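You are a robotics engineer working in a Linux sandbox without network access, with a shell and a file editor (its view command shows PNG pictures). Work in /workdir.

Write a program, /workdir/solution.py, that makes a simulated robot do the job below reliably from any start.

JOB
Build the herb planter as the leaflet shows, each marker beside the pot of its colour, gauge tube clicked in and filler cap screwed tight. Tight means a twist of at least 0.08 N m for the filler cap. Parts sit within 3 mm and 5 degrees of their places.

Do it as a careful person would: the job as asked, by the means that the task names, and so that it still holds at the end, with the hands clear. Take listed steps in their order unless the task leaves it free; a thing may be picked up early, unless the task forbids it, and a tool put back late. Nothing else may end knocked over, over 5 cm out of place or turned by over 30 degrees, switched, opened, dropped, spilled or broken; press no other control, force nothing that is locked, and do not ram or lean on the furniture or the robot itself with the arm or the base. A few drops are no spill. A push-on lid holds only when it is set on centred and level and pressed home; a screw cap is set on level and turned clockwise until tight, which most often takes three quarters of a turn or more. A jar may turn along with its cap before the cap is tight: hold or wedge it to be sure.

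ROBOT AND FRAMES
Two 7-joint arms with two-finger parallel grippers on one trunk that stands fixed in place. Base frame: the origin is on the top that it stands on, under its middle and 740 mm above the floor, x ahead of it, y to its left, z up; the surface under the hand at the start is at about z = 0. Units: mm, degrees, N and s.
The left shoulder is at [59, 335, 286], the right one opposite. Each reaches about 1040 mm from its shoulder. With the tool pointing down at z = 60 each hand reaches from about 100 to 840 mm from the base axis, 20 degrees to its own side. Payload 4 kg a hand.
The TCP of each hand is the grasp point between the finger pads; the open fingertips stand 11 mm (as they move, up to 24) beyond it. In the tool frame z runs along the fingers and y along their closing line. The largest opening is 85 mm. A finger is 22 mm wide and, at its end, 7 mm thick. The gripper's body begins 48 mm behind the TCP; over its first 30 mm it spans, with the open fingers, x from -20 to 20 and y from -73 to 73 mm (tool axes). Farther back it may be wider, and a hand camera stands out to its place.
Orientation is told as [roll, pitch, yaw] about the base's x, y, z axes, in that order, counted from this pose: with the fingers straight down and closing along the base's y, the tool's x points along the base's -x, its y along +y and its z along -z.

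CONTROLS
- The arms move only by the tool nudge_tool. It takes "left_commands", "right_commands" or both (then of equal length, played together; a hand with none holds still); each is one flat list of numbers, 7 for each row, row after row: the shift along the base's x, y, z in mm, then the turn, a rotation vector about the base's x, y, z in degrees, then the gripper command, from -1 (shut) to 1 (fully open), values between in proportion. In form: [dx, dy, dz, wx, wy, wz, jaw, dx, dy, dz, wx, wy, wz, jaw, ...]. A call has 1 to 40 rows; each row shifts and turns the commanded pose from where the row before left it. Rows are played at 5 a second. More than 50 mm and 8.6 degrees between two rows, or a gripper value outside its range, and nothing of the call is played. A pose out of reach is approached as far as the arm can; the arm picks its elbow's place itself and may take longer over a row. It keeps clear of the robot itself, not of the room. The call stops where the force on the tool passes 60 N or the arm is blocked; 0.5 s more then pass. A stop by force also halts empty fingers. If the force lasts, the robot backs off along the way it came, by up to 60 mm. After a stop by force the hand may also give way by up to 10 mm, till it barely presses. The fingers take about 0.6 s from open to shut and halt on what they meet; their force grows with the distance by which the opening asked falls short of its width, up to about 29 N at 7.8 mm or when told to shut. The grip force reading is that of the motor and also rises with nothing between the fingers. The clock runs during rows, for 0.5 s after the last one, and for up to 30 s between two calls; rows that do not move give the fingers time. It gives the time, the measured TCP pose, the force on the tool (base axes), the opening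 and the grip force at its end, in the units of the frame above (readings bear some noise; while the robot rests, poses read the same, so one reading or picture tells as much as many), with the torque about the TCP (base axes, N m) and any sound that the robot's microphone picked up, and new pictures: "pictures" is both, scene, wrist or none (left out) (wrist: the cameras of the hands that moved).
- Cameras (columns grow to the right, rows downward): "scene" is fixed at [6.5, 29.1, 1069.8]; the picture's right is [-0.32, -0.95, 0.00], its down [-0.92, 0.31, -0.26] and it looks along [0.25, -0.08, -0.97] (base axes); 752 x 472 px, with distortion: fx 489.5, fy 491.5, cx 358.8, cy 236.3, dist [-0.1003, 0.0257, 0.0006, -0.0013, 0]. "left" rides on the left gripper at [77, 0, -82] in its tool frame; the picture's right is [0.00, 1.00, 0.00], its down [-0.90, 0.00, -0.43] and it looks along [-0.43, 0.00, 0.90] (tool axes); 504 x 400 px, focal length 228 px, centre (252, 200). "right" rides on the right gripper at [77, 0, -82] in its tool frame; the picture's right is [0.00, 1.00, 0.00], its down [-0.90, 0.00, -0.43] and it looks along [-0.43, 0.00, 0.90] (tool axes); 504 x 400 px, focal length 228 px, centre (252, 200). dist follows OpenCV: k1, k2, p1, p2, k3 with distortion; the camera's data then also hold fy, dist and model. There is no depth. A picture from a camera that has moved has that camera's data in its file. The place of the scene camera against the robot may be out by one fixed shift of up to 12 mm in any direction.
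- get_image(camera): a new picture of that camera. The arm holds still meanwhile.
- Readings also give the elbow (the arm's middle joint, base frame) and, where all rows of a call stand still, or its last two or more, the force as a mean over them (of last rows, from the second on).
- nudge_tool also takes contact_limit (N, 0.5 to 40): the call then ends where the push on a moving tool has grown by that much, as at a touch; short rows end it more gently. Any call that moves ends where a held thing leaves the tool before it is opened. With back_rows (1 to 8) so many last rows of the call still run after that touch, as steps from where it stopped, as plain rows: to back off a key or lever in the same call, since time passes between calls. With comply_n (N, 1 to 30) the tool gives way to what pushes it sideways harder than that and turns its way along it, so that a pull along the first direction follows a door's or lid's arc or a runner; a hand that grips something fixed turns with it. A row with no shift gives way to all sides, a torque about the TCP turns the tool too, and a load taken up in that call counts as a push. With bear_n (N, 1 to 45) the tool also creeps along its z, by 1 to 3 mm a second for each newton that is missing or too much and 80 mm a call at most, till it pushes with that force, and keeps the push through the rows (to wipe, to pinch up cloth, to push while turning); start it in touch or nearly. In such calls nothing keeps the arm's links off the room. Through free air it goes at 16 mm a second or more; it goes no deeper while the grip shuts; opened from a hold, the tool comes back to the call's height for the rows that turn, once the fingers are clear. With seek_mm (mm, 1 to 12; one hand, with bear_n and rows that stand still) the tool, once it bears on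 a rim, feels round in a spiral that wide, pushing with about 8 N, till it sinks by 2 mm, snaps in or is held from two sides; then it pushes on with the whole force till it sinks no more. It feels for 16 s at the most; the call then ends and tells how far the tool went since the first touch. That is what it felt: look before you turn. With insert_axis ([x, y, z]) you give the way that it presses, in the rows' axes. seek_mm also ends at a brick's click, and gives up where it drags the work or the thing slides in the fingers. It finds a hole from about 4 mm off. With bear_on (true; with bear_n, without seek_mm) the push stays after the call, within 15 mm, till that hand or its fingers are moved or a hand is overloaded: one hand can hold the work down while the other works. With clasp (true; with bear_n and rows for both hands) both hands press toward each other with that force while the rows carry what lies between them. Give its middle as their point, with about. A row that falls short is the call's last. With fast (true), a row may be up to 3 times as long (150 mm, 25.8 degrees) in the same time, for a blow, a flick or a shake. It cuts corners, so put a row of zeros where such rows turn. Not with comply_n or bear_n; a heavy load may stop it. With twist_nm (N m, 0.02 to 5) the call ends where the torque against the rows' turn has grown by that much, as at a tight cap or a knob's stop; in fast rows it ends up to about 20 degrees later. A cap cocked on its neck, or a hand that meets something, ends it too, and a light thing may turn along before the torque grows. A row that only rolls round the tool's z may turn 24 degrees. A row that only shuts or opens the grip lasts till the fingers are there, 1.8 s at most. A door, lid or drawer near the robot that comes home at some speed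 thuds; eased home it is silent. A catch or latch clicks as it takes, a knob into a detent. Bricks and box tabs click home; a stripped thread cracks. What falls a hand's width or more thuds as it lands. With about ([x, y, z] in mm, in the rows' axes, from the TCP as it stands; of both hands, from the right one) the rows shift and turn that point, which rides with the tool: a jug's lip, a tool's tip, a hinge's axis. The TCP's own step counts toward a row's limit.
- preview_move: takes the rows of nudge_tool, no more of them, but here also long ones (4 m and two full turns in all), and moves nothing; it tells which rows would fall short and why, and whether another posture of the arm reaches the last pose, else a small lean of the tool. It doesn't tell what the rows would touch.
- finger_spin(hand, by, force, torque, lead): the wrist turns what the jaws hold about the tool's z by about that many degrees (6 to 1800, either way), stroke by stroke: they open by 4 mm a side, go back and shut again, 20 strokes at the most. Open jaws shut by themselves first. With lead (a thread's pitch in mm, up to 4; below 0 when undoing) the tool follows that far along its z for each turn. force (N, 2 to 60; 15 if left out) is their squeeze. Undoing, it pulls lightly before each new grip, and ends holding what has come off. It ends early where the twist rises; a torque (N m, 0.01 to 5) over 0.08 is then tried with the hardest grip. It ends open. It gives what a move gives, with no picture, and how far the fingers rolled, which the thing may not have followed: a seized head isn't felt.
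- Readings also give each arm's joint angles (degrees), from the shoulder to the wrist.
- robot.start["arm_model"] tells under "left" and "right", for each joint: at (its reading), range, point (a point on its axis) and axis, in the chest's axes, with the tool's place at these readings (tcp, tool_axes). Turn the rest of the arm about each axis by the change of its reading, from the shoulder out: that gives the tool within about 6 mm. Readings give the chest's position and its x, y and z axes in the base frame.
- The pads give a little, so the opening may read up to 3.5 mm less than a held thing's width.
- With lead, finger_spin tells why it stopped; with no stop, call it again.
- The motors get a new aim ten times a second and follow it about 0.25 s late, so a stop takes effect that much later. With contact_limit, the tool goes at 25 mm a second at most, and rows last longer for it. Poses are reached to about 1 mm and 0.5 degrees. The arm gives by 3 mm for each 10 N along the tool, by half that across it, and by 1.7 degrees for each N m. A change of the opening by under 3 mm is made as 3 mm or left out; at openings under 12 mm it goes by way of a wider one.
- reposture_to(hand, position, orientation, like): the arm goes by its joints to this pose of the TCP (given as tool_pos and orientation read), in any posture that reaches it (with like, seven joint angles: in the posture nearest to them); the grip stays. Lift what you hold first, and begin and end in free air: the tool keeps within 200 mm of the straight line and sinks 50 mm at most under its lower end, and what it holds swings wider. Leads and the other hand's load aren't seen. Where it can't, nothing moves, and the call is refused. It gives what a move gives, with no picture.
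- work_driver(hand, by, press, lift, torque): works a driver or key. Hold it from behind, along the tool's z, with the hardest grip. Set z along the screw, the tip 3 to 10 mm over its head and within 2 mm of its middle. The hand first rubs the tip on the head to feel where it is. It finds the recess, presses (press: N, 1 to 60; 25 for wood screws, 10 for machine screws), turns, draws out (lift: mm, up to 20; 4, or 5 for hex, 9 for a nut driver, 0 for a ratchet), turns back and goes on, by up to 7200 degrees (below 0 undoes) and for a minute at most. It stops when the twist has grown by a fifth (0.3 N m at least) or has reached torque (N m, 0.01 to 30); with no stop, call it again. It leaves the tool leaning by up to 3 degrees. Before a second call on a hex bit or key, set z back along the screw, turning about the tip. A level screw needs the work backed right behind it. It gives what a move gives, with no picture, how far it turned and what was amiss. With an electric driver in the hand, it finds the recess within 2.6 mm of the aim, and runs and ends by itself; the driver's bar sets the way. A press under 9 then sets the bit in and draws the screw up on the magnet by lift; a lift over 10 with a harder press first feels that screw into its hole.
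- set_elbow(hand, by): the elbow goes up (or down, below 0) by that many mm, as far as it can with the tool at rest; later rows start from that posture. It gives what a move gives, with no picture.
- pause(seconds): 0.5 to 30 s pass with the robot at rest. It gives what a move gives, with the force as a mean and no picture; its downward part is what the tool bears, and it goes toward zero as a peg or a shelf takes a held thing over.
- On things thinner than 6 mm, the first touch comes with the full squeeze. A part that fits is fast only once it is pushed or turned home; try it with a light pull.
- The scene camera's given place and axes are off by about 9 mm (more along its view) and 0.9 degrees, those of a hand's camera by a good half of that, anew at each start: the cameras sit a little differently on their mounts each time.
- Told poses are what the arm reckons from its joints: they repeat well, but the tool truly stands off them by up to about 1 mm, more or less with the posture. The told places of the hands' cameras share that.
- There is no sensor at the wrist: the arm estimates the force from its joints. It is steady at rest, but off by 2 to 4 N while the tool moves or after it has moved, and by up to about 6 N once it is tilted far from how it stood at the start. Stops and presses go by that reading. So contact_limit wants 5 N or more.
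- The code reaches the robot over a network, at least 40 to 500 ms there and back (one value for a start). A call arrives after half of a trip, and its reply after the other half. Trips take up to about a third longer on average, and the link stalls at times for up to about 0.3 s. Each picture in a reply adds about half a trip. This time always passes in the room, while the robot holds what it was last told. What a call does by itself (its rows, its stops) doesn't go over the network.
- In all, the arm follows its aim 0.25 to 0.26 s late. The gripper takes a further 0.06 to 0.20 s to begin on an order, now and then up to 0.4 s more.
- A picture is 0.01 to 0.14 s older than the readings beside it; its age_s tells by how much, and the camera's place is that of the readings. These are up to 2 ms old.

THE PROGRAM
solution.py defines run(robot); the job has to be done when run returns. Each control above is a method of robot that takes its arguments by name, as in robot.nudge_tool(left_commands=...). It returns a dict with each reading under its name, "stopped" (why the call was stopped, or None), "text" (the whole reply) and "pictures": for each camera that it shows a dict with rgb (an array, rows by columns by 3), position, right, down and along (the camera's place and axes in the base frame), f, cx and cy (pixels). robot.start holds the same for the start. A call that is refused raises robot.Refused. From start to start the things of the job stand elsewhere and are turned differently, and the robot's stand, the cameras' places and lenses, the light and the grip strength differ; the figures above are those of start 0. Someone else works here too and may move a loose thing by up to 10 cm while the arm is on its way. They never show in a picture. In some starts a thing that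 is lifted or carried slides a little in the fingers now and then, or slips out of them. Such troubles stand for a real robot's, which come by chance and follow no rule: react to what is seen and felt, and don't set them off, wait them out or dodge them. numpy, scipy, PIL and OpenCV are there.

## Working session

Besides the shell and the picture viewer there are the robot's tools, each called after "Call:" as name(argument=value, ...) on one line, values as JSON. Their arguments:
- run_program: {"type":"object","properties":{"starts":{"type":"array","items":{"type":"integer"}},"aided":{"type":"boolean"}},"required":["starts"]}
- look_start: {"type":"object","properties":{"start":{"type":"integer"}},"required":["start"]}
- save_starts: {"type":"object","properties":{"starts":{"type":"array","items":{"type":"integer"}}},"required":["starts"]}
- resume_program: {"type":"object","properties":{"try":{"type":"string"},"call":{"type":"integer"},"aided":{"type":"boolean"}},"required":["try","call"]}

Start 0 reads:
t: 0.0
left_tool_pos: [497.9, 216.7, 251.7]
left_orientation: [0.0, 0.0, 0.0]
left_ft_force: [0.0, 0.0, 0.0]
left_ft_torque: [0.0, 0.0, 0.0]
left_gripper_width: 85.2
left_grip_force: 0.0
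left_joint angles: [-12.2, 27.7, -40.7, 88.0, 18.7, 71.2, 148.7]
left_elbow: [245.9, 376.9, 660.1]
right_tool_pos: [423.8, -178.0, 354.5]
right_orientation: [0.1, -0.1, 0.1]
right_ft_force: [0.0, 0.0, 0.0]
right_ft_torque: [0.0, 0.0, 0.0]
right_gripper_width: 85.2
right_grip_force: 0.0
right_joint angles: [-12.4, 16.3, -47.1, 84.0, 11.9, 84.7, 145.5]
right_elbow: [169.1, -362.0, 691.0]
chest position: [-0.2, -0.1, 285.7]
chest axes: [[1.0, -0.0002, 0.0], [0.0002, 1.0, 0.0], [0.0, 0.0, 1.0]]
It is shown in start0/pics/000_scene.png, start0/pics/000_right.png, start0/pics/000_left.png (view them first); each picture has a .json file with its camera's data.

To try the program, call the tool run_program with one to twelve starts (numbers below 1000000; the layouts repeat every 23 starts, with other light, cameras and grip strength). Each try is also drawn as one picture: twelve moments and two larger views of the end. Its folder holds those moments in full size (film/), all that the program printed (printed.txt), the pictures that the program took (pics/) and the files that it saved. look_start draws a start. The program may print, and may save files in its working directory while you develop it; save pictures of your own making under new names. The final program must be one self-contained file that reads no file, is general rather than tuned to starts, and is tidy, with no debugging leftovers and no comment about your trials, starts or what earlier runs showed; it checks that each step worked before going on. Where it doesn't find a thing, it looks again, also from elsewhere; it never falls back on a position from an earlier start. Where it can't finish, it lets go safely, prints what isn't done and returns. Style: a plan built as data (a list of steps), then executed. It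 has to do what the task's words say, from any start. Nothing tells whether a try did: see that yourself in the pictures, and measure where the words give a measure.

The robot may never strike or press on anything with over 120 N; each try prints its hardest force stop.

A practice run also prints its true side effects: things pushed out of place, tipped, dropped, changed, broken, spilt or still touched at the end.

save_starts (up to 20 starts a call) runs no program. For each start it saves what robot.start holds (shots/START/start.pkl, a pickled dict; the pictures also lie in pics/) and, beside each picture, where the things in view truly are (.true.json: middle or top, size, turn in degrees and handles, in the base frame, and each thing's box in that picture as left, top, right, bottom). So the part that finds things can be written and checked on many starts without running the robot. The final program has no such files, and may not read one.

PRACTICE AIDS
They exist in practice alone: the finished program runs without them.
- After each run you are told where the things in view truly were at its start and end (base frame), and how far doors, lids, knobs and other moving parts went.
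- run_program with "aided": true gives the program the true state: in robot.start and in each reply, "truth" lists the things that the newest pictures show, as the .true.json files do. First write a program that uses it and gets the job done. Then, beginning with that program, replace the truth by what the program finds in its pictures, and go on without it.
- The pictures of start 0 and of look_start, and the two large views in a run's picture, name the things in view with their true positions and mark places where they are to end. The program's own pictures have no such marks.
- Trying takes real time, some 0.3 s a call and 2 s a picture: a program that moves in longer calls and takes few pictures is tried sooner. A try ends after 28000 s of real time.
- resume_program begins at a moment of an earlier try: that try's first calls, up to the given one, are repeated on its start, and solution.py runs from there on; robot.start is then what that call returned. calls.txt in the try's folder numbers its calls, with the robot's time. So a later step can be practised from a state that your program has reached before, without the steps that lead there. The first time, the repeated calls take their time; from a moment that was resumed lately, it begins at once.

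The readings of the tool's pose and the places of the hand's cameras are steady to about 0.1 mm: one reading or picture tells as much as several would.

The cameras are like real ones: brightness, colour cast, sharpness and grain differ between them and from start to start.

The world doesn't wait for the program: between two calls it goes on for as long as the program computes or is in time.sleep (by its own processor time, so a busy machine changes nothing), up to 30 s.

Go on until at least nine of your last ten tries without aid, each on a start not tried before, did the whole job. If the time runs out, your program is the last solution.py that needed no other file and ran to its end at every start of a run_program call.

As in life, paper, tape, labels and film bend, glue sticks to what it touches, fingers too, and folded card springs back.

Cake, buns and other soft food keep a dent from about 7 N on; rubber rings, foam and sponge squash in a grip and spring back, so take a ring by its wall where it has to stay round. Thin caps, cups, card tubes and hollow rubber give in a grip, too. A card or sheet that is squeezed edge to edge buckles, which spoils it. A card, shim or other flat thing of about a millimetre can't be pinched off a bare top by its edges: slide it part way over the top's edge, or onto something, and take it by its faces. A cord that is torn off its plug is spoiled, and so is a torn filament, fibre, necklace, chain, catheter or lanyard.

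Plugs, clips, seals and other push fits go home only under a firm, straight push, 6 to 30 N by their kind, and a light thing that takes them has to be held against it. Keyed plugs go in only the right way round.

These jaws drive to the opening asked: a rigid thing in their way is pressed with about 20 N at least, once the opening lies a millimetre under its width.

```bash
cd /workdir; ls -laR . | head -60; nproc; free -g; python3 -c "import cv2, numpy, scipy; print(cv2.__version__, numpy.__version__, scipy.__version__)"; pip list 2>/dev/null | head -80
```

```text
.:
total 16
drwxr-xr-x  4 agent agent 4096 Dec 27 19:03 .
drwxr-xr-x 22 root  root  4096 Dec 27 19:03 ..
drwxr-xr-x  2 agent agent 4096 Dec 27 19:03 pics
drwxr-xr-x  3 agent agent 4096 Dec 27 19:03 start0

./pics:
total 8
drwxr-xr-x 2 agent agent 4096 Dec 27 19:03 .
drwxr-xr-x 4 agent agent 4096 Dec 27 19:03 ..

./start0:
total 12
drwxr-xr-x 3 agent agent 4096 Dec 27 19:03 .
drwxr-xr-x 4 agent agent 4096 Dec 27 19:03 ..
drwxr-xr-x 2 agent agent 4096 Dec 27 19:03 pics

./start0/pics:
total 1112
drwxr-xr-x 2 agent agent   4096 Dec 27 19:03 .
drwxr-xr-x 3 agent agent   4096 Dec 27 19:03 ..
-rw-r--r-- 1 agent agent    194 Jan  1  1970 000_left.json
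-rw-r--r-- 1 agent agent 288551 Jan  1  1970 000_left.png
-rw-r--r-- 1 agent agent    193 Jan  1  1970 000_right.json
-rw-r--r-- 1 agent agent 258967 Jan  1  1970 000_right.png
-rw-r--r-- 1 agent agent    271 Jan  1  1970 000_scene.json
-rw-r--r-- 1 agent agent 562589 Jan  1  1970 000_scene.png
2
               total        used        free      shared  buff/cache   available
Mem:               3           0           3           0           0           3
Swap:              0           0           0
4.12.0 2.3.5 1.16.1
```

View /workdir/start0/pics/000_scene.png

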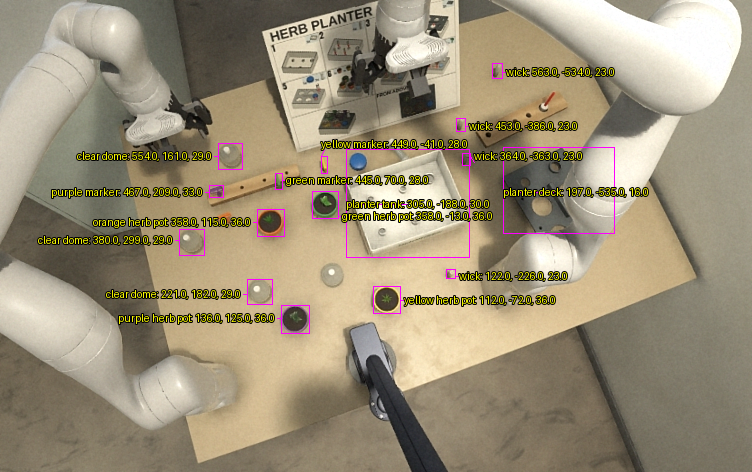

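View /workdir/start0/pics/000_left.png

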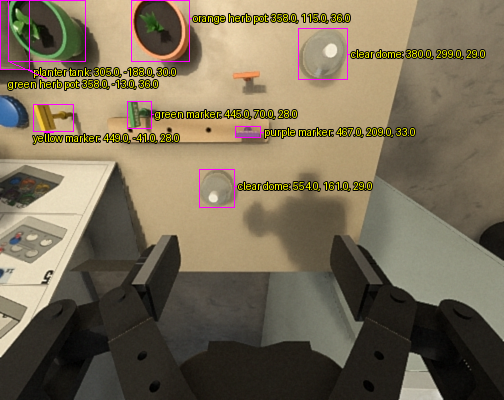

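View /workdir/start0/pics/000_right.png

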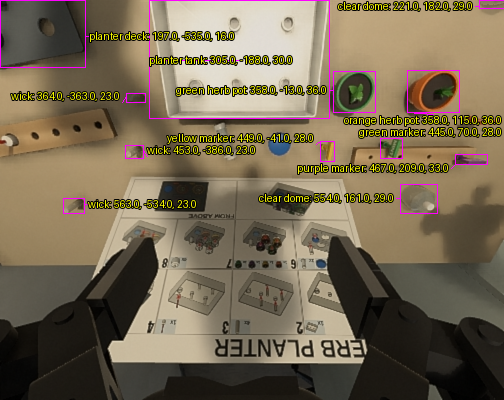

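Call:
save_starts(starts=[0,1,2,3,4,5,6,7,8,9,10,11,12,13,14,15,16,17,18,19])

```text
shots/0: start.pkl, pics/000_scene.true.json, pics/000_right.true.json, pics/000_left.true.json
shots/1: start.pkl, pics/000_scene.true.json, pics/000_right.true.json, pics/000_left.true.json
shots/2: start.pkl, pics/000_scene.true.json, pics/000_right.true.json, pics/000_left.true.json
shots/3: start.pkl, pics/000_scene.true.json, pics/000_right.true.json, pics/000_left.true.json
shots/4: start.pkl, pics/000_scene.true.json, pics/000_right.true.json, pics/000_left.true.json
shots/5: start.pkl, pics/000_scene.true.json, pics/000_right.true.json, pics/000_left.true.json
shots/6: start.pkl, pics/000_scene.true.json, pics/000_right.true.json, pics/000_left.true.json
shots/7: start.pkl, pics/000_scene.true.json, pics/000_right.true.json, pics/000_left.true.json
shots/8: start.pkl, pics/000_scene.true.json, pics/000_right.true.json, pics/000_left.true.json
shots/9: start.pkl, pics/000_scene.true.json, pics/000_right.true.json, pics/000_left.true.json
shots/10: start.pkl, pics/000_scene.true.json, pics/000_right.true.json, pics/000_left.true.json
shots/11: start.pkl, pics/000_scene.true.json, pics/000_right.true.json, pics/000_left.true.json
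shots/12: start.pkl, pics/000_scene.true.json, pics/000_right.true.json, pics/000_left.true.json
shots/13: start.pkl, pics/000_scene.true.json, pics/000_right.true.json, pics/000_left.true.json
shots/14: start.pkl, pics/000_scene.true.json, pics/000_right.true.json, pics/000_left.true.json
shots/15: start.pkl, pics/000_scene.true.json, pics/000_right.true.json, pics/000_left.true.json
shots/16: start.pkl, pics/000_scene.true.json, pics/000_right.true.json, pics/000_left.true.json
shots/17: start.pkl, pics/000_scene.true.json, pics/000_right.true.json, pics/000_left.true.json
shots/18: start.pkl, pics/000_scene.true.json, pics/000_right.true.json, pics/000_left.true.json
shots/19: start.pkl, pics/000_scene.true.json, pics/000_right.true.json, pics/000_left.true.json
```

```bash
cd /workdir; cat start0/pics/*.json; echo; ls -R shots | head -40
```

```text
{"position": [421.6, 216.2, 333.0], "right": [-0.0014, 1.0, -0.0009], "down": [0.9027, 0.0016, 0.4301], "along": [0.4301, -0.0003, -0.9027], "f": 228.1, "cx": 252.0, "cy": 200.0, "age_s": 0.028}{"position": [346.7, -178.7, 436.5], "right": [-0.0032, 1.0, 0.0014], "down": [0.9021, 0.0023, 0.4315], "along": [0.4315, 0.0026, -0.9021], "f": 228.1, "cx": 252.0, "cy": 200.0, "age_s": 0.038}{"position": [6.5, 29.1, 1069.8], "right": [-0.3173, -0.9483, 0.0], "down": [-0.9159, 0.3064, -0.2592], "along": [0.2458, -0.0822, -0.9658], "f": 489.5, "cx": 358.8, "cy": 236.3, "fy": 491.5, "dist": [-0.1003, 0.0257, 0.0006, -0.0013, 0], "model": "radial", "age_s": 0.1}
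shots:
0
1
10
11
12
13
14
15
16
17
18
19
2
3
4
5
6
7
8
9

shots/0:
pics
start.pkl

shots/0/pics:
000_left.json
000_left.png
000_left.true.json
000_right.json
000_right.png
000_right.true.json
000_scene.json
000_scene.png
000_scene.true.json

shots/1:
pics
start.pkl
```

```bash
cd /workdir; cat shots/0/pics/000_scene.true.json; echo; cat shots/0/pics/000_right.true.json; echo; python3 -c "
import pickle
s=pickle.load(open('shots/0/start.pkl','rb'))
for k,v in s.items():
    if k=='pictures':
        for c,p in v.items(): print(c,{a:(b if a!='rgb' else b.shape) for a,b in p.items()})
    else: print(k,repr(v))
"
```

```text
{"time_s": 0.0, "things": [{"name": "planter tank", "centre": [305.0, -188.0, 30.0], "size": [230.0, 176.0, 60.0], "yaw": -90.0, "tilt": 0, "foot_top_z": [0.0, 60.0], "box": [346, 149, 469, 257]}, {"name": "planter deck", "centre": [197.0, -535.0, 16.0], "size": [230.0, 176.0, 32.0], "yaw": 8.0, "tilt": 0, "foot_top_z": [0.0, 32.0], "box": [503, 147, 614, 233]}, {"name": "wick", "centre": [453.0, -386.0, 23.0], "size": [12.0, 12.0, 45.0], "yaw": -138.0, "tilt": 0, "foot_top_z": [0.0, 45.0], "box": [456, 118, 465, 131]}, {"name": "green herb pot", "centre": [358.0, -13.0, 36.0], "size": [58.0, 58.0, 71.0], "yaw": -30.0, "tilt": 0, "foot_top_z": [0.0, 71.0], "box": [312, 191, 338, 218]}, {"name": "clear dome", "centre": [221.0, 182.0, 29.0], "size": [49.0, 49.0, 57.0], "yaw": 4.0, "tilt": 0, "foot_top_z": [0.0, 57.0], "box": [247, 279, 272, 304]}, {"name": "green marker", "centre": [445.0, 70.0, 28.0], "size": [30.0, 11.0, 55.0], "yaw": -3.0, "tilt": 0, "foot_top_z": [0.0, 55.0], "box": [275, 173, 282, 189]}, {"name": "wick", "centre": [122.0, -226.0, 23.0], "size": [12.0, 12.0, 45.0], "yaw": -168.0, "tilt": 0, "foot_top_z": [0.0, 45.0], "box": [446, 269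, 455, 278]}, {"name": "purple herb pot", "centre": [136.0, 125.0, 36.0], "size": [58.0, 58.0, 71.0], "yaw": -27.0, "tilt": 0, "foot_top_z": [0.0, 71.0], "box": [281, 305, 309, 333]}, {"name": "clear dome", "centre": [380.0, 299.0, 29.0], "size": [49.0, 49.0, 57.0], "yaw": 30.0, "tilt": 0, "foot_top_z": [0.0, 57.0], "box": [179, 229, 204, 255]}, {"name": "purple marker", "centre": [467.0, 209.0, 33.0], "size": [30.0, 11.0, 55.0], "yaw": -90.0, "tilt": 0, "foot_top_z": [5.0, 60.0], "box": [209, 185, 223, 197]}, {"name": "wick", "centre": [364.0, -363.0, 23.0], "size": [12.0, 12.0, 45.0], "yaw": -104.0, "tilt": 0, "foot_top_z": [0.0, 45.0], "box": [462, 153, 470, 165]}, {"name": "yellow herb pot", "centre": [112.0, -72.0, 36.0], "size": [58.0, 58.0, 71.0], "yaw": -11.0, "tilt": 0, "foot_top_z": [0.0, 71.0], "box": [373, 286, 400, 313]}, {"name": "clear dome", "centre": [554.0, 161.0, 29.0], "size": [49.0, 49.0, 57.0], "yaw": 1.0, "tilt": 0, "foot_top_z": [0.0, 57.0], "box": [218, 143, 242, 169]}, {"name": "yellow marker", "centre": [449.0, -41.0, 28.0], "size": [30.0, 11.0, 55.0], "yaw": -2.0, "tilt": 0, "foot_top_z": [0.0, 55.0], "box": [321, 156, 327, 173]}, {"name": "wick", "centre": [563.0, -534.0, 23.0], "size": [12.0, 12.0, 45.0], "yaw": 101.0, "tilt": 0, "foot_top_z": [0.0, 45.0], "box": [492, 63, 502, 78]}, {"name": "orange herb pot", "centre": [358.0, 115.0, 36.0], "size": [58.0, 58.0, 71.0], "yaw": -37.0, "tilt": 0, "foot_top_z": [0.0, 71.0], "box": [257, 209, 284, 236]}]}
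{"time_s": 0.0, "things": [{"name": "planter tank", "centre": [305.0, -188.0, 30.0], "size": [230.0, 176.0, 60.0], "yaw": -90.0, "tilt": 0, "foot_top_z": [0.0, 60.0], "box": [149, 0, 329, 118]}, {"name": "planter deck", "centre": [197.0, -535.0, 16.0], "size": [230.0, 176.0, 32.0], "yaw": 8.0, "tilt": 0, "foot_top_z": [0.0, 32.0], "box": [0, 0, 85, 67]}, {"name": "wick", "centre": [453.0, -386.0, 23.0], "size": [12.0, 12.0, 45.0], "yaw": -138.0, "tilt": 0, "foot_top_z": [0.0, 45.0], "box": [125, 145, 143, 158]}, {"name": "green herb pot", "centre": [358.0, -13.0, 36.0], "size": [58.0, 58.0, 71.0], "yaw": -30.0, "tilt": 0, "foot_top_z": [0.0, 71.0], "box": [333, 71, 375, 112]}, {"name": "clear dome", "centre": [221.0, 182.0, 29.0], "size": [49.0, 49.0, 57.0], "yaw": 4.0, "tilt": 0, "foot_top_z": [0.0, 57.0], "box": [479, 0, 504, 8]}, {"name": "green marker", "centre": [445.0, 70.0, 28.0], "size": [30.0, 11.0, 55.0], "yaw": -3.0, "tilt": 0, "foot_top_z": [0.0, 55.0], "box": [380, 138, 402, 158]}, {"name": "wick", "centre": [122.0, -226.0, 23.0], "size": [12.0, 12.0, 45.0], "yaw": -168.0, "tilt": 0, "foot_top_z": [0.0, 45.0]}, {"name": "purple herb pot", "centre": [136.0, 125.0, 36.0], "size": [58.0, 58.0, 71.0], "yaw": -27.0, "tilt": 0, "foot_top_z": [0.0, 71.0]}, {"name": "clear dome", "centre": [380.0, 299.0, 29.0], "size": [49.0, 49.0, 57.0], "yaw": 30.0, "tilt": 0, "foot_top_z": [0.0, 57.0]}, {"name": "purple marker", "centre": [467.0, 209.0, 33.0], "size": [30.0, 11.0, 55.0], "yaw": -90.0, "tilt": 0, "foot_top_z": [5.0, 60.0], "box": [455, 154, 487, 164]}, {"name": "wick", "centre": [364.0, -363.0, 23.0], "size": [12.0, 12.0, 45.0], "yaw": -104.0, "tilt": 0, "foot_top_z": [0.0, 45.0], "box": [126, 93, 145, 102]}, {"name": "yellow herb pot", "centre": [112.0, -72.0, 36.0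], "size": [58.0, 58.0, 71.0], "yaw": -11.0, "tilt": 0, "foot_top_z": [0.0, 71.0]}, {"name": "clear dome", "centre": [554.0, 161.0, 29.0], "size": [49.0, 49.0, 57.0], "yaw": 1.0, "tilt": 0, "foot_top_z": [0.0, 57.0], "box": [400, 184, 437, 213]}, {"name": "yellow marker", "centre": [449.0, -41.0, 28.0], "size": [30.0, 11.0, 55.0], "yaw": -2.0, "tilt": 0, "foot_top_z": [0.0, 55.0], "box": [320, 141, 334, 161]}, {"name": "wick", "centre": [563.0, -534.0, 23.0], "size": [12.0, 12.0, 45.0], "yaw": 101.0, "tilt": 0, "foot_top_z": [0.0, 45.0], "box": [63, 198, 84, 213]}, {"name": "orange herb pot", "centre": [358.0, 115.0, 36.0], "size": [58.0, 58.0, 71.0], "yaw": -37.0, "tilt": 0, "foot_top_z": [0.0, 71.0], "box": [407, 70, 459, 112]}]}
stopped None
text 't: 0.0\nleft_tool_pos: [497.9, 216.7, 251.7]\nleft_orientation: [0.0, 0.0, 0.0]\nleft_ft_force: [0.0, 0.0, 0.0]\nleft_ft_torque: [0.0, 0.0, 0.0]\nleft_gripper_width: 85.2\nleft_grip_force: 0.0\nleft_joint angles: [-12.2, 27.7, -40.7, 88.0, 18.7, 71.2, 148.7]\nleft_elbow: [245.9, 376.9, 660.1]\nright_tool_pos: [423.8, -178.0, 354.5]\nright_orientation: [0.1, -0.1, 0.1]\nright_ft_force: [0.0, 0.0, 0.0]\nright_ft_torque: [0.0, 0.0, 0.0]\nright_gripper_width: 85.2\nright_grip_force: 0.0\nright_joint angles: [-12.4, 16.3, -47.1, 84.0, 11.9, 84.7, 145.5]\nright_elbow: [169.1, -362.0, 691.0]\nchest position: [-0.2, -0.1, 285.7]\nchest axes: [[1.0, -0.0002, 0.0], [0.0002, 1.0, 0.0], [0.0, 0.0, 1.0]]'
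t 0.0
left_tool_pos [497.9, 216.7, 251.7]
left_orientation [0.0, 0.0, 0.0]
left_ft_force [0.0, 0.0, 0.0]
left_ft_torque [0.0, 0.0, 0.0]
left_gripper_width 85.2
left_grip_force 0.0
left_joint angles [-12.2, 27.7, -40.7, 88.0, 18.7, 71.2, 148.7]
left_elbow [245.9, 376.9, 660.1]
right_tool_pos [423.8, -178.0, 354.5]
right_orientation [0.1, -0.1, 0.1]
right_ft_force [0.0, 0.0, 0.0]
right_ft_torque [0.0, 0.0, 0.0]
right_gripper_width 85.2
right_grip_force 0.0
right_joint angles [-12.4, 16.3, -47.1, 84.0, 11.9, 84.7, 145.5]
right_elbow [169.1, -362.0, 691.0]
chest position [-0.2, -0.1, 285.7]
chest axes [[1.0, -0.0002, 0.0], [0.0002, 1.0, 0.0], [0.0, 0.0, 1.0]]
scene {'position': array([   6.5,   29.1, 1069.8]), 'right': array([-0.3173, -0.9483,  0.    ]), 'down': array([-0.9159,  0.3064, -0.2592]), 'along': array([ 0.2458, -0.0822, -0.9658]), 'f': 489.5, 'cx': 358.8, 'cy': 236.3, 'fy': 491.5, 'dist': array([-0.1003,  0.0257,  0.0006, -0.0013,  0.    ]), 'model': 'radial', 'age_s': 0.1, 'rgb': (472, 752, 3)}
right {'position': array([ 346.7, -178.7,  436.5]), 'right': array([-0.0032,  1.    ,  0.0014]), 'down': array([0.9021, 0.0023, 0.4315]), 'along': array([ 0.4315,  0.0026, -0.9021]), 'f': 228.1, 'cx': 252.0, 'cy': 200.0, 'age_s': 0.038, 'rgb': (400, 504, 3)}
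left {'position': array([421.6, 216.2, 333. ]), 'right': array([-1.4e-03,  1.0e+00, -9.0e-04]), 'down': array([0.9027, 0.0016, 0.4301]), 'along': array([ 4.301e-01, -3.000e-04, -9.027e-01]), 'f': 228.1, 'cx': 252.0, 'cy': 200.0, 'age_s': 0.028, 'rgb': (400, 504, 3)}
arm_model {'left': {'at': [-12.22, 27.7, -40.72, 87.99, 18.65, 71.24, 148.73], 'range': [[-175.0, 175.0], [-126.0, 126.0], [-175.0, 175.0], [2.0, 145.0], [-175.0, 175.0], [-117.0, 117.0], [-175.0, 175.0]], 'point': [[60.0, 330.0, -128.3], [58.9, 335.3, 0.0], [153.1, 362.2, 186.3], [246.1, 377.4, 374.5], [412.2, 269.4, 309.5], [497.9, 217.1, 275.5], [497.8, 216.9, 108.1]], 'axis': [[0.0, 0.0, -1.0], [-0.2117, 0.9773, 0.0], [0.4543, 0.0984, 0.8854], [0.4041, 0.863, -0.3032], [0.8094, -0.4917, -0.321], [0.5191, 0.8547, -0.0003], [0.0004, -0.0006, -1.0]], 'slides': [False, False, False, False, False, False, False], 'tcp': [497.9, 216.8, -34.0], 'tool_axes': [[-1.0, 0.0001, -0.0004], [0.0001, 1.0, -0.0006], [0.0004, -0.0006, -1.0]]}, 'right': {'at': [-12.41, 16.29, -47.09, 84.01, 11.89, 84.72, 145.49], 'range': [[-175.0, 175.0], [-126.0, 126.0], [-175.0, 175.0], [2.0, 145.0], [-175.0, 175.0], [-117.0, 117.0], [-175.0, 175.0]], 'point': [[60.0, -330.0, -128.3], [58.8, -335.2, 0.0], [115.1, -354.2, 202.0], [169.3, -361.6, 405.2], [336.8, -238.6, 387.8], [423.5, -178.5, 378.3], [423.7, -178.1, 210.8]], 'axis': [[0.0, 0.0, 1.0], [0.2149, 0.9766, 0.0], [-0.274, 0.0603, -0.9598], [-0.5403, 0.816, 0.2055], [-0.8199, -0.5655, 0.0899], [-0.5677, 0.8232, 0.0003], [-0.0016, -0.0015, 1.0]], 'slides': [False, False, False, False, False, False, False], 'tcp': [423.9, -177.9, 68.8], 'tool_axes': [[-1.0, -0.0015, -0.0016], [-0.0015, 1.0, 0.0015], [0.0016, 0.0015, -1.0]]}}
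```

Call:
save_starts(starts=[20,21,22,23,24,25])

```text
shots/20: start.pkl, pics/000_scene.true.json, pics/000_right.true.json, pics/000_left.true.json
shots/21: start.pkl, pics/000_scene.true.json, pics/000_right.true.json, pics/000_left.true.json
shots/22: start.pkl, pics/000_scene.true.json, pics/000_right.true.json, pics/000_left.true.json
shots/23: start.pkl, pics/000_scene.true.json, pics/000_right.true.json, pics/000_left.true.json
shots/24: start.pkl, pics/000_scene.true.json, pics/000_right.true.json, pics/000_left.true.json
shots/25: start.pkl, pics/000_scene.true.json, pics/000_right.true.json, pics/000_left.true.json
```

```bash
cd /workdir; mkdir -p v; cat > tools.py <<'EOF'
import pickle, json, numpy as np, cv2
from PIL import Image
def load(s): return pickle.load(open(f'/workdir/shots/{s}/start.pkl','rb'))
def truth(s,c='scene'): return json.load(open(f'/workdir/shots/{s}/pics/000_{c}.true.json'))['things']
def up(im,k): return cv2.resize(im,None,fx=k,fy=k,interpolation=cv2.INTER_CUBIC)
def save(n,im): Image.fromarray(im).save(f'/workdir/v/{n}.png')
def rd(p): return np.array(Image.open(p).convert('RGB'))
def tile(ims,cols):
    h=max(i.shape[0] for i in ims); w=max(i.shape[1] for i in ims)
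    rows=(len(ims)+cols-1)//cols
    o=np.zeros((rows*h,cols*w,3),np.uint8)
    for k,i in enumerate(ims):
        o[k//cols*h:k//cols*h+i.shape[0],k%cols*w:k%cols*w+i.shape[1]]=i
    return o
EOF
python3 -c "
from tools import *
s=load(0)
save('a',up(s['pictures']['scene']['rgb'],2))
save('b',tile([load(i)['pictures']['scene']['rgb'] for i in range(1,7)],2))
for i in range(26):
    names={}
    for c in ('scene','left','right'):
        for t in truth(i,c): names[(t['name'],tuple(t['centre']))]=t
    tk=[t for t in names.values() if t['name']=='planter tank'][0]
    dk=[t for t in names.values() if t['name']=='planter deck'][0]
    from collections import Counter
    print(i,tk['centre'],tk['size'],tk['yaw'],dk['centre'],dk['yaw'],dict(Counter(n for n,_ in names)))
"
```

```text
0 [305.0, -188.0, 30.0] [230.0, 176.0, 60.0] -90.0 [197.0, -535.0, 16.0] 8.0 {'planter tank': 1, 'planter deck': 1, 'wick': 4, 'green herb pot': 1, 'clear dome': 3, 'green marker': 1, 'purple herb pot': 1, 'purple marker': 1, 'yellow herb pot': 1, 'yellow marker': 1, 'orange herb pot': 1}
1 [264.0, -223.0, 30.0] [230.0, 176.0, 60.0] -30.0 [189.0, -540.0, 16.0] 54.0 {'planter tank': 1, 'planter deck': 1, 'wick': 4, 'green herb pot': 1, 'clear dome': 3, 'green marker': 1, 'purple herb pot': 1, 'purple marker': 1, 'yellow herb pot': 1, 'yellow marker': 1, 'orange herb pot': 1}
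2 [225.0, -218.0, 30.0] [230.0, 176.0, 60.0] 97.0 [183.0, -527.0, 16.0] 96.0 {'planter tank': 1, 'planter deck': 1, 'wick': 4, 'green herb pot': 1, 'clear dome': 3, 'green marker': 1, 'purple herb pot': 1, 'purple marker': 1, 'yellow herb pot': 1, 'yellow marker': 1, 'orange herb pot': 1}
3 [291.0, -150.0, 30.0] [230.0, 176.0, 60.0] -92.0 [275.0, -406.0, 16.0] 165.0 {'planter tank': 1, 'planter deck': 1, 'wick': 3, 'green herb pot': 1, 'clear dome': 3, 'green marker': 1, 'purple herb pot': 1, 'purple marker': 1, 'yellow herb pot': 1, 'yellow marker': 1, 'orange herb pot': 1, 'orange marker': 1}
4 [286.0, -201.0, 30.0] [230.0, 176.0, 60.0] -97.0 [250.0, -532.0, 16.0] -118.0 {'planter tank': 1, 'planter deck': 1, 'wick': 4, 'green herb pot': 1, 'clear dome': 3, 'green marker': 1, 'purple herb pot': 1, 'purple marker': 1, 'yellow herb pot': 1, 'yellow marker': 1, 'orange herb pot': 1}
5 [262.0, -190.0, 30.0] [230.0, 176.0, 60.0] -107.0 [262.0, -545.0, 16.0] -108.0 {'planter tank': 1, 'planter deck': 1, 'wick': 4, 'green herb pot': 1, 'clear dome': 3, 'green marker': 1, 'purple herb pot': 1, 'purple marker': 1, 'yellow herb pot': 1, 'yellow marker': 1, 'orange herb pot': 1}
6 [304.0, -180.0, 30.0] [230.0, 176.0, 60.0] 171.0 [214.0, -539.0, 16.0] 46.0 {'planter tank': 1, 'planter deck': 1, 'wick': 4, 'green herb pot': 1, 'clear dome': 3, 'green marker': 1, 'purple herb pot': 1, 'purple marker': 1, 'yellow herb pot': 1, 'yellow marker': 1, 'orange herb pot': 1}
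7 [286.0, -195.0, 30.0] [230.0, 176.0, 60.0] -93.0 [200.0, -535.0, 16.0] 93.0 {'planter tank': 1, 'planter deck': 1, 'wick': 4, 'green herb pot': 1, 'clear dome': 3, 'green marker': 1, 'purple herb pot': 1, 'purple marker': 1, 'yellow herb pot': 1, 'yellow marker': 1, 'orange herb pot': 1}
8 [263.0, -176.0, 30.0] [230.0, 176.0, 60.0] 179.0 [232.0, -475.0, 16.0] 82.0 {'planter tank': 1, 'planter deck': 1, 'wick': 4, 'green herb pot': 1, 'clear dome': 3, 'green marker': 1, 'purple herb pot': 1, 'purple marker': 1, 'yellow herb pot': 1, 'yellow marker': 1, 'orange herb pot': 1}
9 [197.0, -156.0, 30.0] [230.0, 176.0, 60.0] 7.0 [243.0, -524.0, 16.0] 54.0 {'planter tank': 1, 'planter deck': 1, 'wick': 4, 'green herb pot': 1, 'clear dome': 3, 'green marker': 1, 'purple herb pot': 1, 'purple marker': 1, 'yellow herb pot': 1, 'yellow marker': 1, 'orange herb pot': 1}
10 [186.0, -111.0, 30.0] [230.0, 176.0, 60.0] -83.0 [256.0, -400.0, 16.0] -90.0 {'planter tank': 1, 'planter deck': 1, 'wick': 4, 'green herb pot': 1, 'clear dome': 3, 'green marker': 1, 'purple herb pot': 1, 'purple marker': 1, 'yellow herb pot': 1, 'yellow marker': 1, 'orange herb pot': 1}
11 [305.0, -188.0, 30.0] [230.0, 176.0, 60.0] -90.0 [256.0, -527.0, 16.0] 168.0 {'planter tank': 1, 'planter deck': 1, 'wick': 4, 'green herb pot': 1, 'clear dome': 3, 'green marker': 1, 'purple herb pot': 1, 'purple marker': 1, 'yellow herb pot': 1, 'yellow marker': 1, 'orange herb pot': 1}
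12 [274.0, -219.0, 30.0] [230.0, 176.0, 60.0] 93.0 [213.0, -591.0, 16.0] -65.0 {'planter tank': 1, 'planter deck': 1, 'wick': 4, 'green herb pot': 1, 'clear dome': 3, 'green marker': 1, 'purple herb pot': 1, 'purple marker': 1, 'yellow herb pot': 1, 'yellow marker': 1, 'orange herb pot': 1}
13 [305.0, -173.0, 30.0] [230.0, 176.0, 60.0] -88.0 [298.0, -552.0, 16.0] 108.0 {'planter tank': 1, 'planter deck': 1, 'wick': 4, 'green herb pot': 1, 'clear dome': 3, 'green marker': 1, 'purple herb pot': 1, 'purple marker': 1, 'yellow herb pot': 1, 'yellow marker': 1, 'orange herb pot': 1}
14 [288.0, -214.0, 30.0] [230.0, 176.0, 60.0] -87.0 [191.0, -513.0, 16.0] 90.0 {'planter tank': 1, 'planter deck': 1, 'wick': 4, 'green herb pot': 1, 'clear dome': 3, 'green marker': 1, 'purple herb pot': 1, 'purple marker': 1, 'yellow herb pot': 1, 'yellow marker': 1, 'orange herb pot': 1}
15 [241.0, -173.0, 30.0] [230.0, 176.0, 60.0] 10.0 [271.0, -534.0, 16.0] -23.0 {'planter tank': 1, 'planter deck': 1, 'wick': 4, 'green herb pot': 1, 'clear dome': 3, 'green marker': 1, 'purple herb pot': 1, 'purple marker': 1, 'yellow herb pot': 1, 'yellow marker': 1, 'orange herb pot': 1}
16 [305.0, -188.0, 30.0] [230.0, 176.0, 60.0] -90.0 [207.0, -523.0, 16.0] 30.0 {'planter tank': 1, 'planter deck': 1, 'wick': 4, 'green herb pot': 1, 'clear dome': 3, 'green marker': 1, 'purple herb pot': 1, 'purple marker': 1, 'yellow herb pot': 1, 'yellow marker': 1, 'orange herb pot': 1}
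17 [290.0, 56.0, 30.0] [230.0, 176.0, 60.0] 172.0 [181.0, -164.0, 16.0] -174.0 {'planter tank': 1, 'planter deck': 1, 'wick': 3, 'green herb pot': 1, 'clear dome': 4, 'green marker': 1, 'purple herb pot': 1, 'purple marker': 1, 'yellow herb pot': 1, 'yellow marker': 1, 'orange herb pot': 1}
18 [289.0, -180.0, 30.0] [230.0, 176.0, 60.0] -92.0 [245.0, -481.0, 16.0] -85.0 {'planter tank': 1, 'planter deck': 1, 'wick': 4, 'green herb pot': 1, 'clear dome': 3, 'green marker': 1, 'purple herb pot': 1, 'purple marker': 1, 'yellow herb pot': 1, 'yellow marker': 1, 'orange herb pot': 1}
19 [305.0, -188.0, 30.0] [230.0, 176.0, 60.0] -90.0 [249.0, -485.0, 16.0] -20.0 {'planter tank': 1, 'planter deck': 1, 'wick': 4, 'green herb pot': 1, 'clear dome': 3, 'green marker': 1, 'purple herb pot': 1, 'purple marker': 1, 'yellow herb pot': 1, 'yellow marker': 1, 'orange herb pot': 1}
20 [305.0, -88.0, 30.0] [230.0, 176.0, 60.0] -90.0 [272.0, -371.0, 16.0] -89.0 {'planter tank': 1, 'planter deck': 1, 'wick': 4, 'green herb pot': 1, 'clear dome': 3, 'green marker': 1, 'purple herb pot': 1, 'purple marker': 1, 'yellow herb pot': 1, 'yellow marker': 1, 'orange herb pot': 1}
21 [290.0, -201.0, 30.0] [230.0, 176.0, 60.0] -91.0 [192.0, -540.0, 16.0] 158.0 {'planter tank': 1, 'planter deck': 1, 'wick': 4, 'green herb pot': 1, 'clear dome': 3, 'green marker': 1, 'purple herb pot': 1, 'purple marker': 1, 'yellow herb pot': 1, 'yellow marker': 1, 'orange herb pot': 1}
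22 [254.0, -215.0, 30.0] [230.0, 176.0, 60.0] -88.0 [120.0, -513.0, 16.0] 165.0 {'planter tank': 1, 'planter deck': 1, 'wick': 4, 'green herb pot': 1, 'clear dome': 3, 'green marker': 1, 'purple herb pot': 1, 'purple marker': 1, 'yellow herb pot': 1, 'yellow marker': 1, 'orange herb pot': 1}
23 [305.0, -188.0, 30.0] [230.0, 176.0, 60.0] -90.0 [197.0, -535.0, 16.0] 8.0 {'planter tank': 1, 'planter deck': 1, 'wick': 4, 'green herb pot': 1, 'clear dome': 3, 'green marker': 1, 'purple herb pot': 1, 'purple marker': 1, 'yellow herb pot': 1, 'yellow marker': 1, 'orange herb pot': 1}
24 [264.0, -223.0, 30.0] [230.0, 176.0, 60.0] -30.0 [189.0, -540.0, 16.0] 54.0 {'planter tank': 1, 'planter deck': 1, 'wick': 4, 'green herb pot': 1, 'clear dome': 3, 'green marker': 1, 'purple herb pot': 1, 'purple marker': 1, 'yellow herb pot': 1, 'yellow marker': 1, 'orange herb pot': 1}
25 [225.0, -218.0, 30.0] [230.0, 176.0, 60.0] 97.0 [183.0, -527.0, 16.0] 96.0 {'planter tank': 1, 'planter deck': 1, 'wick': 4, 'green herb pot': 1, 'clear dome': 3, 'green marker': 1, 'purple herb pot': 1, 'purple marker': 1, 'yellow herb pot': 1, 'yellow marker': 1, 'orange herb pot': 1}
```

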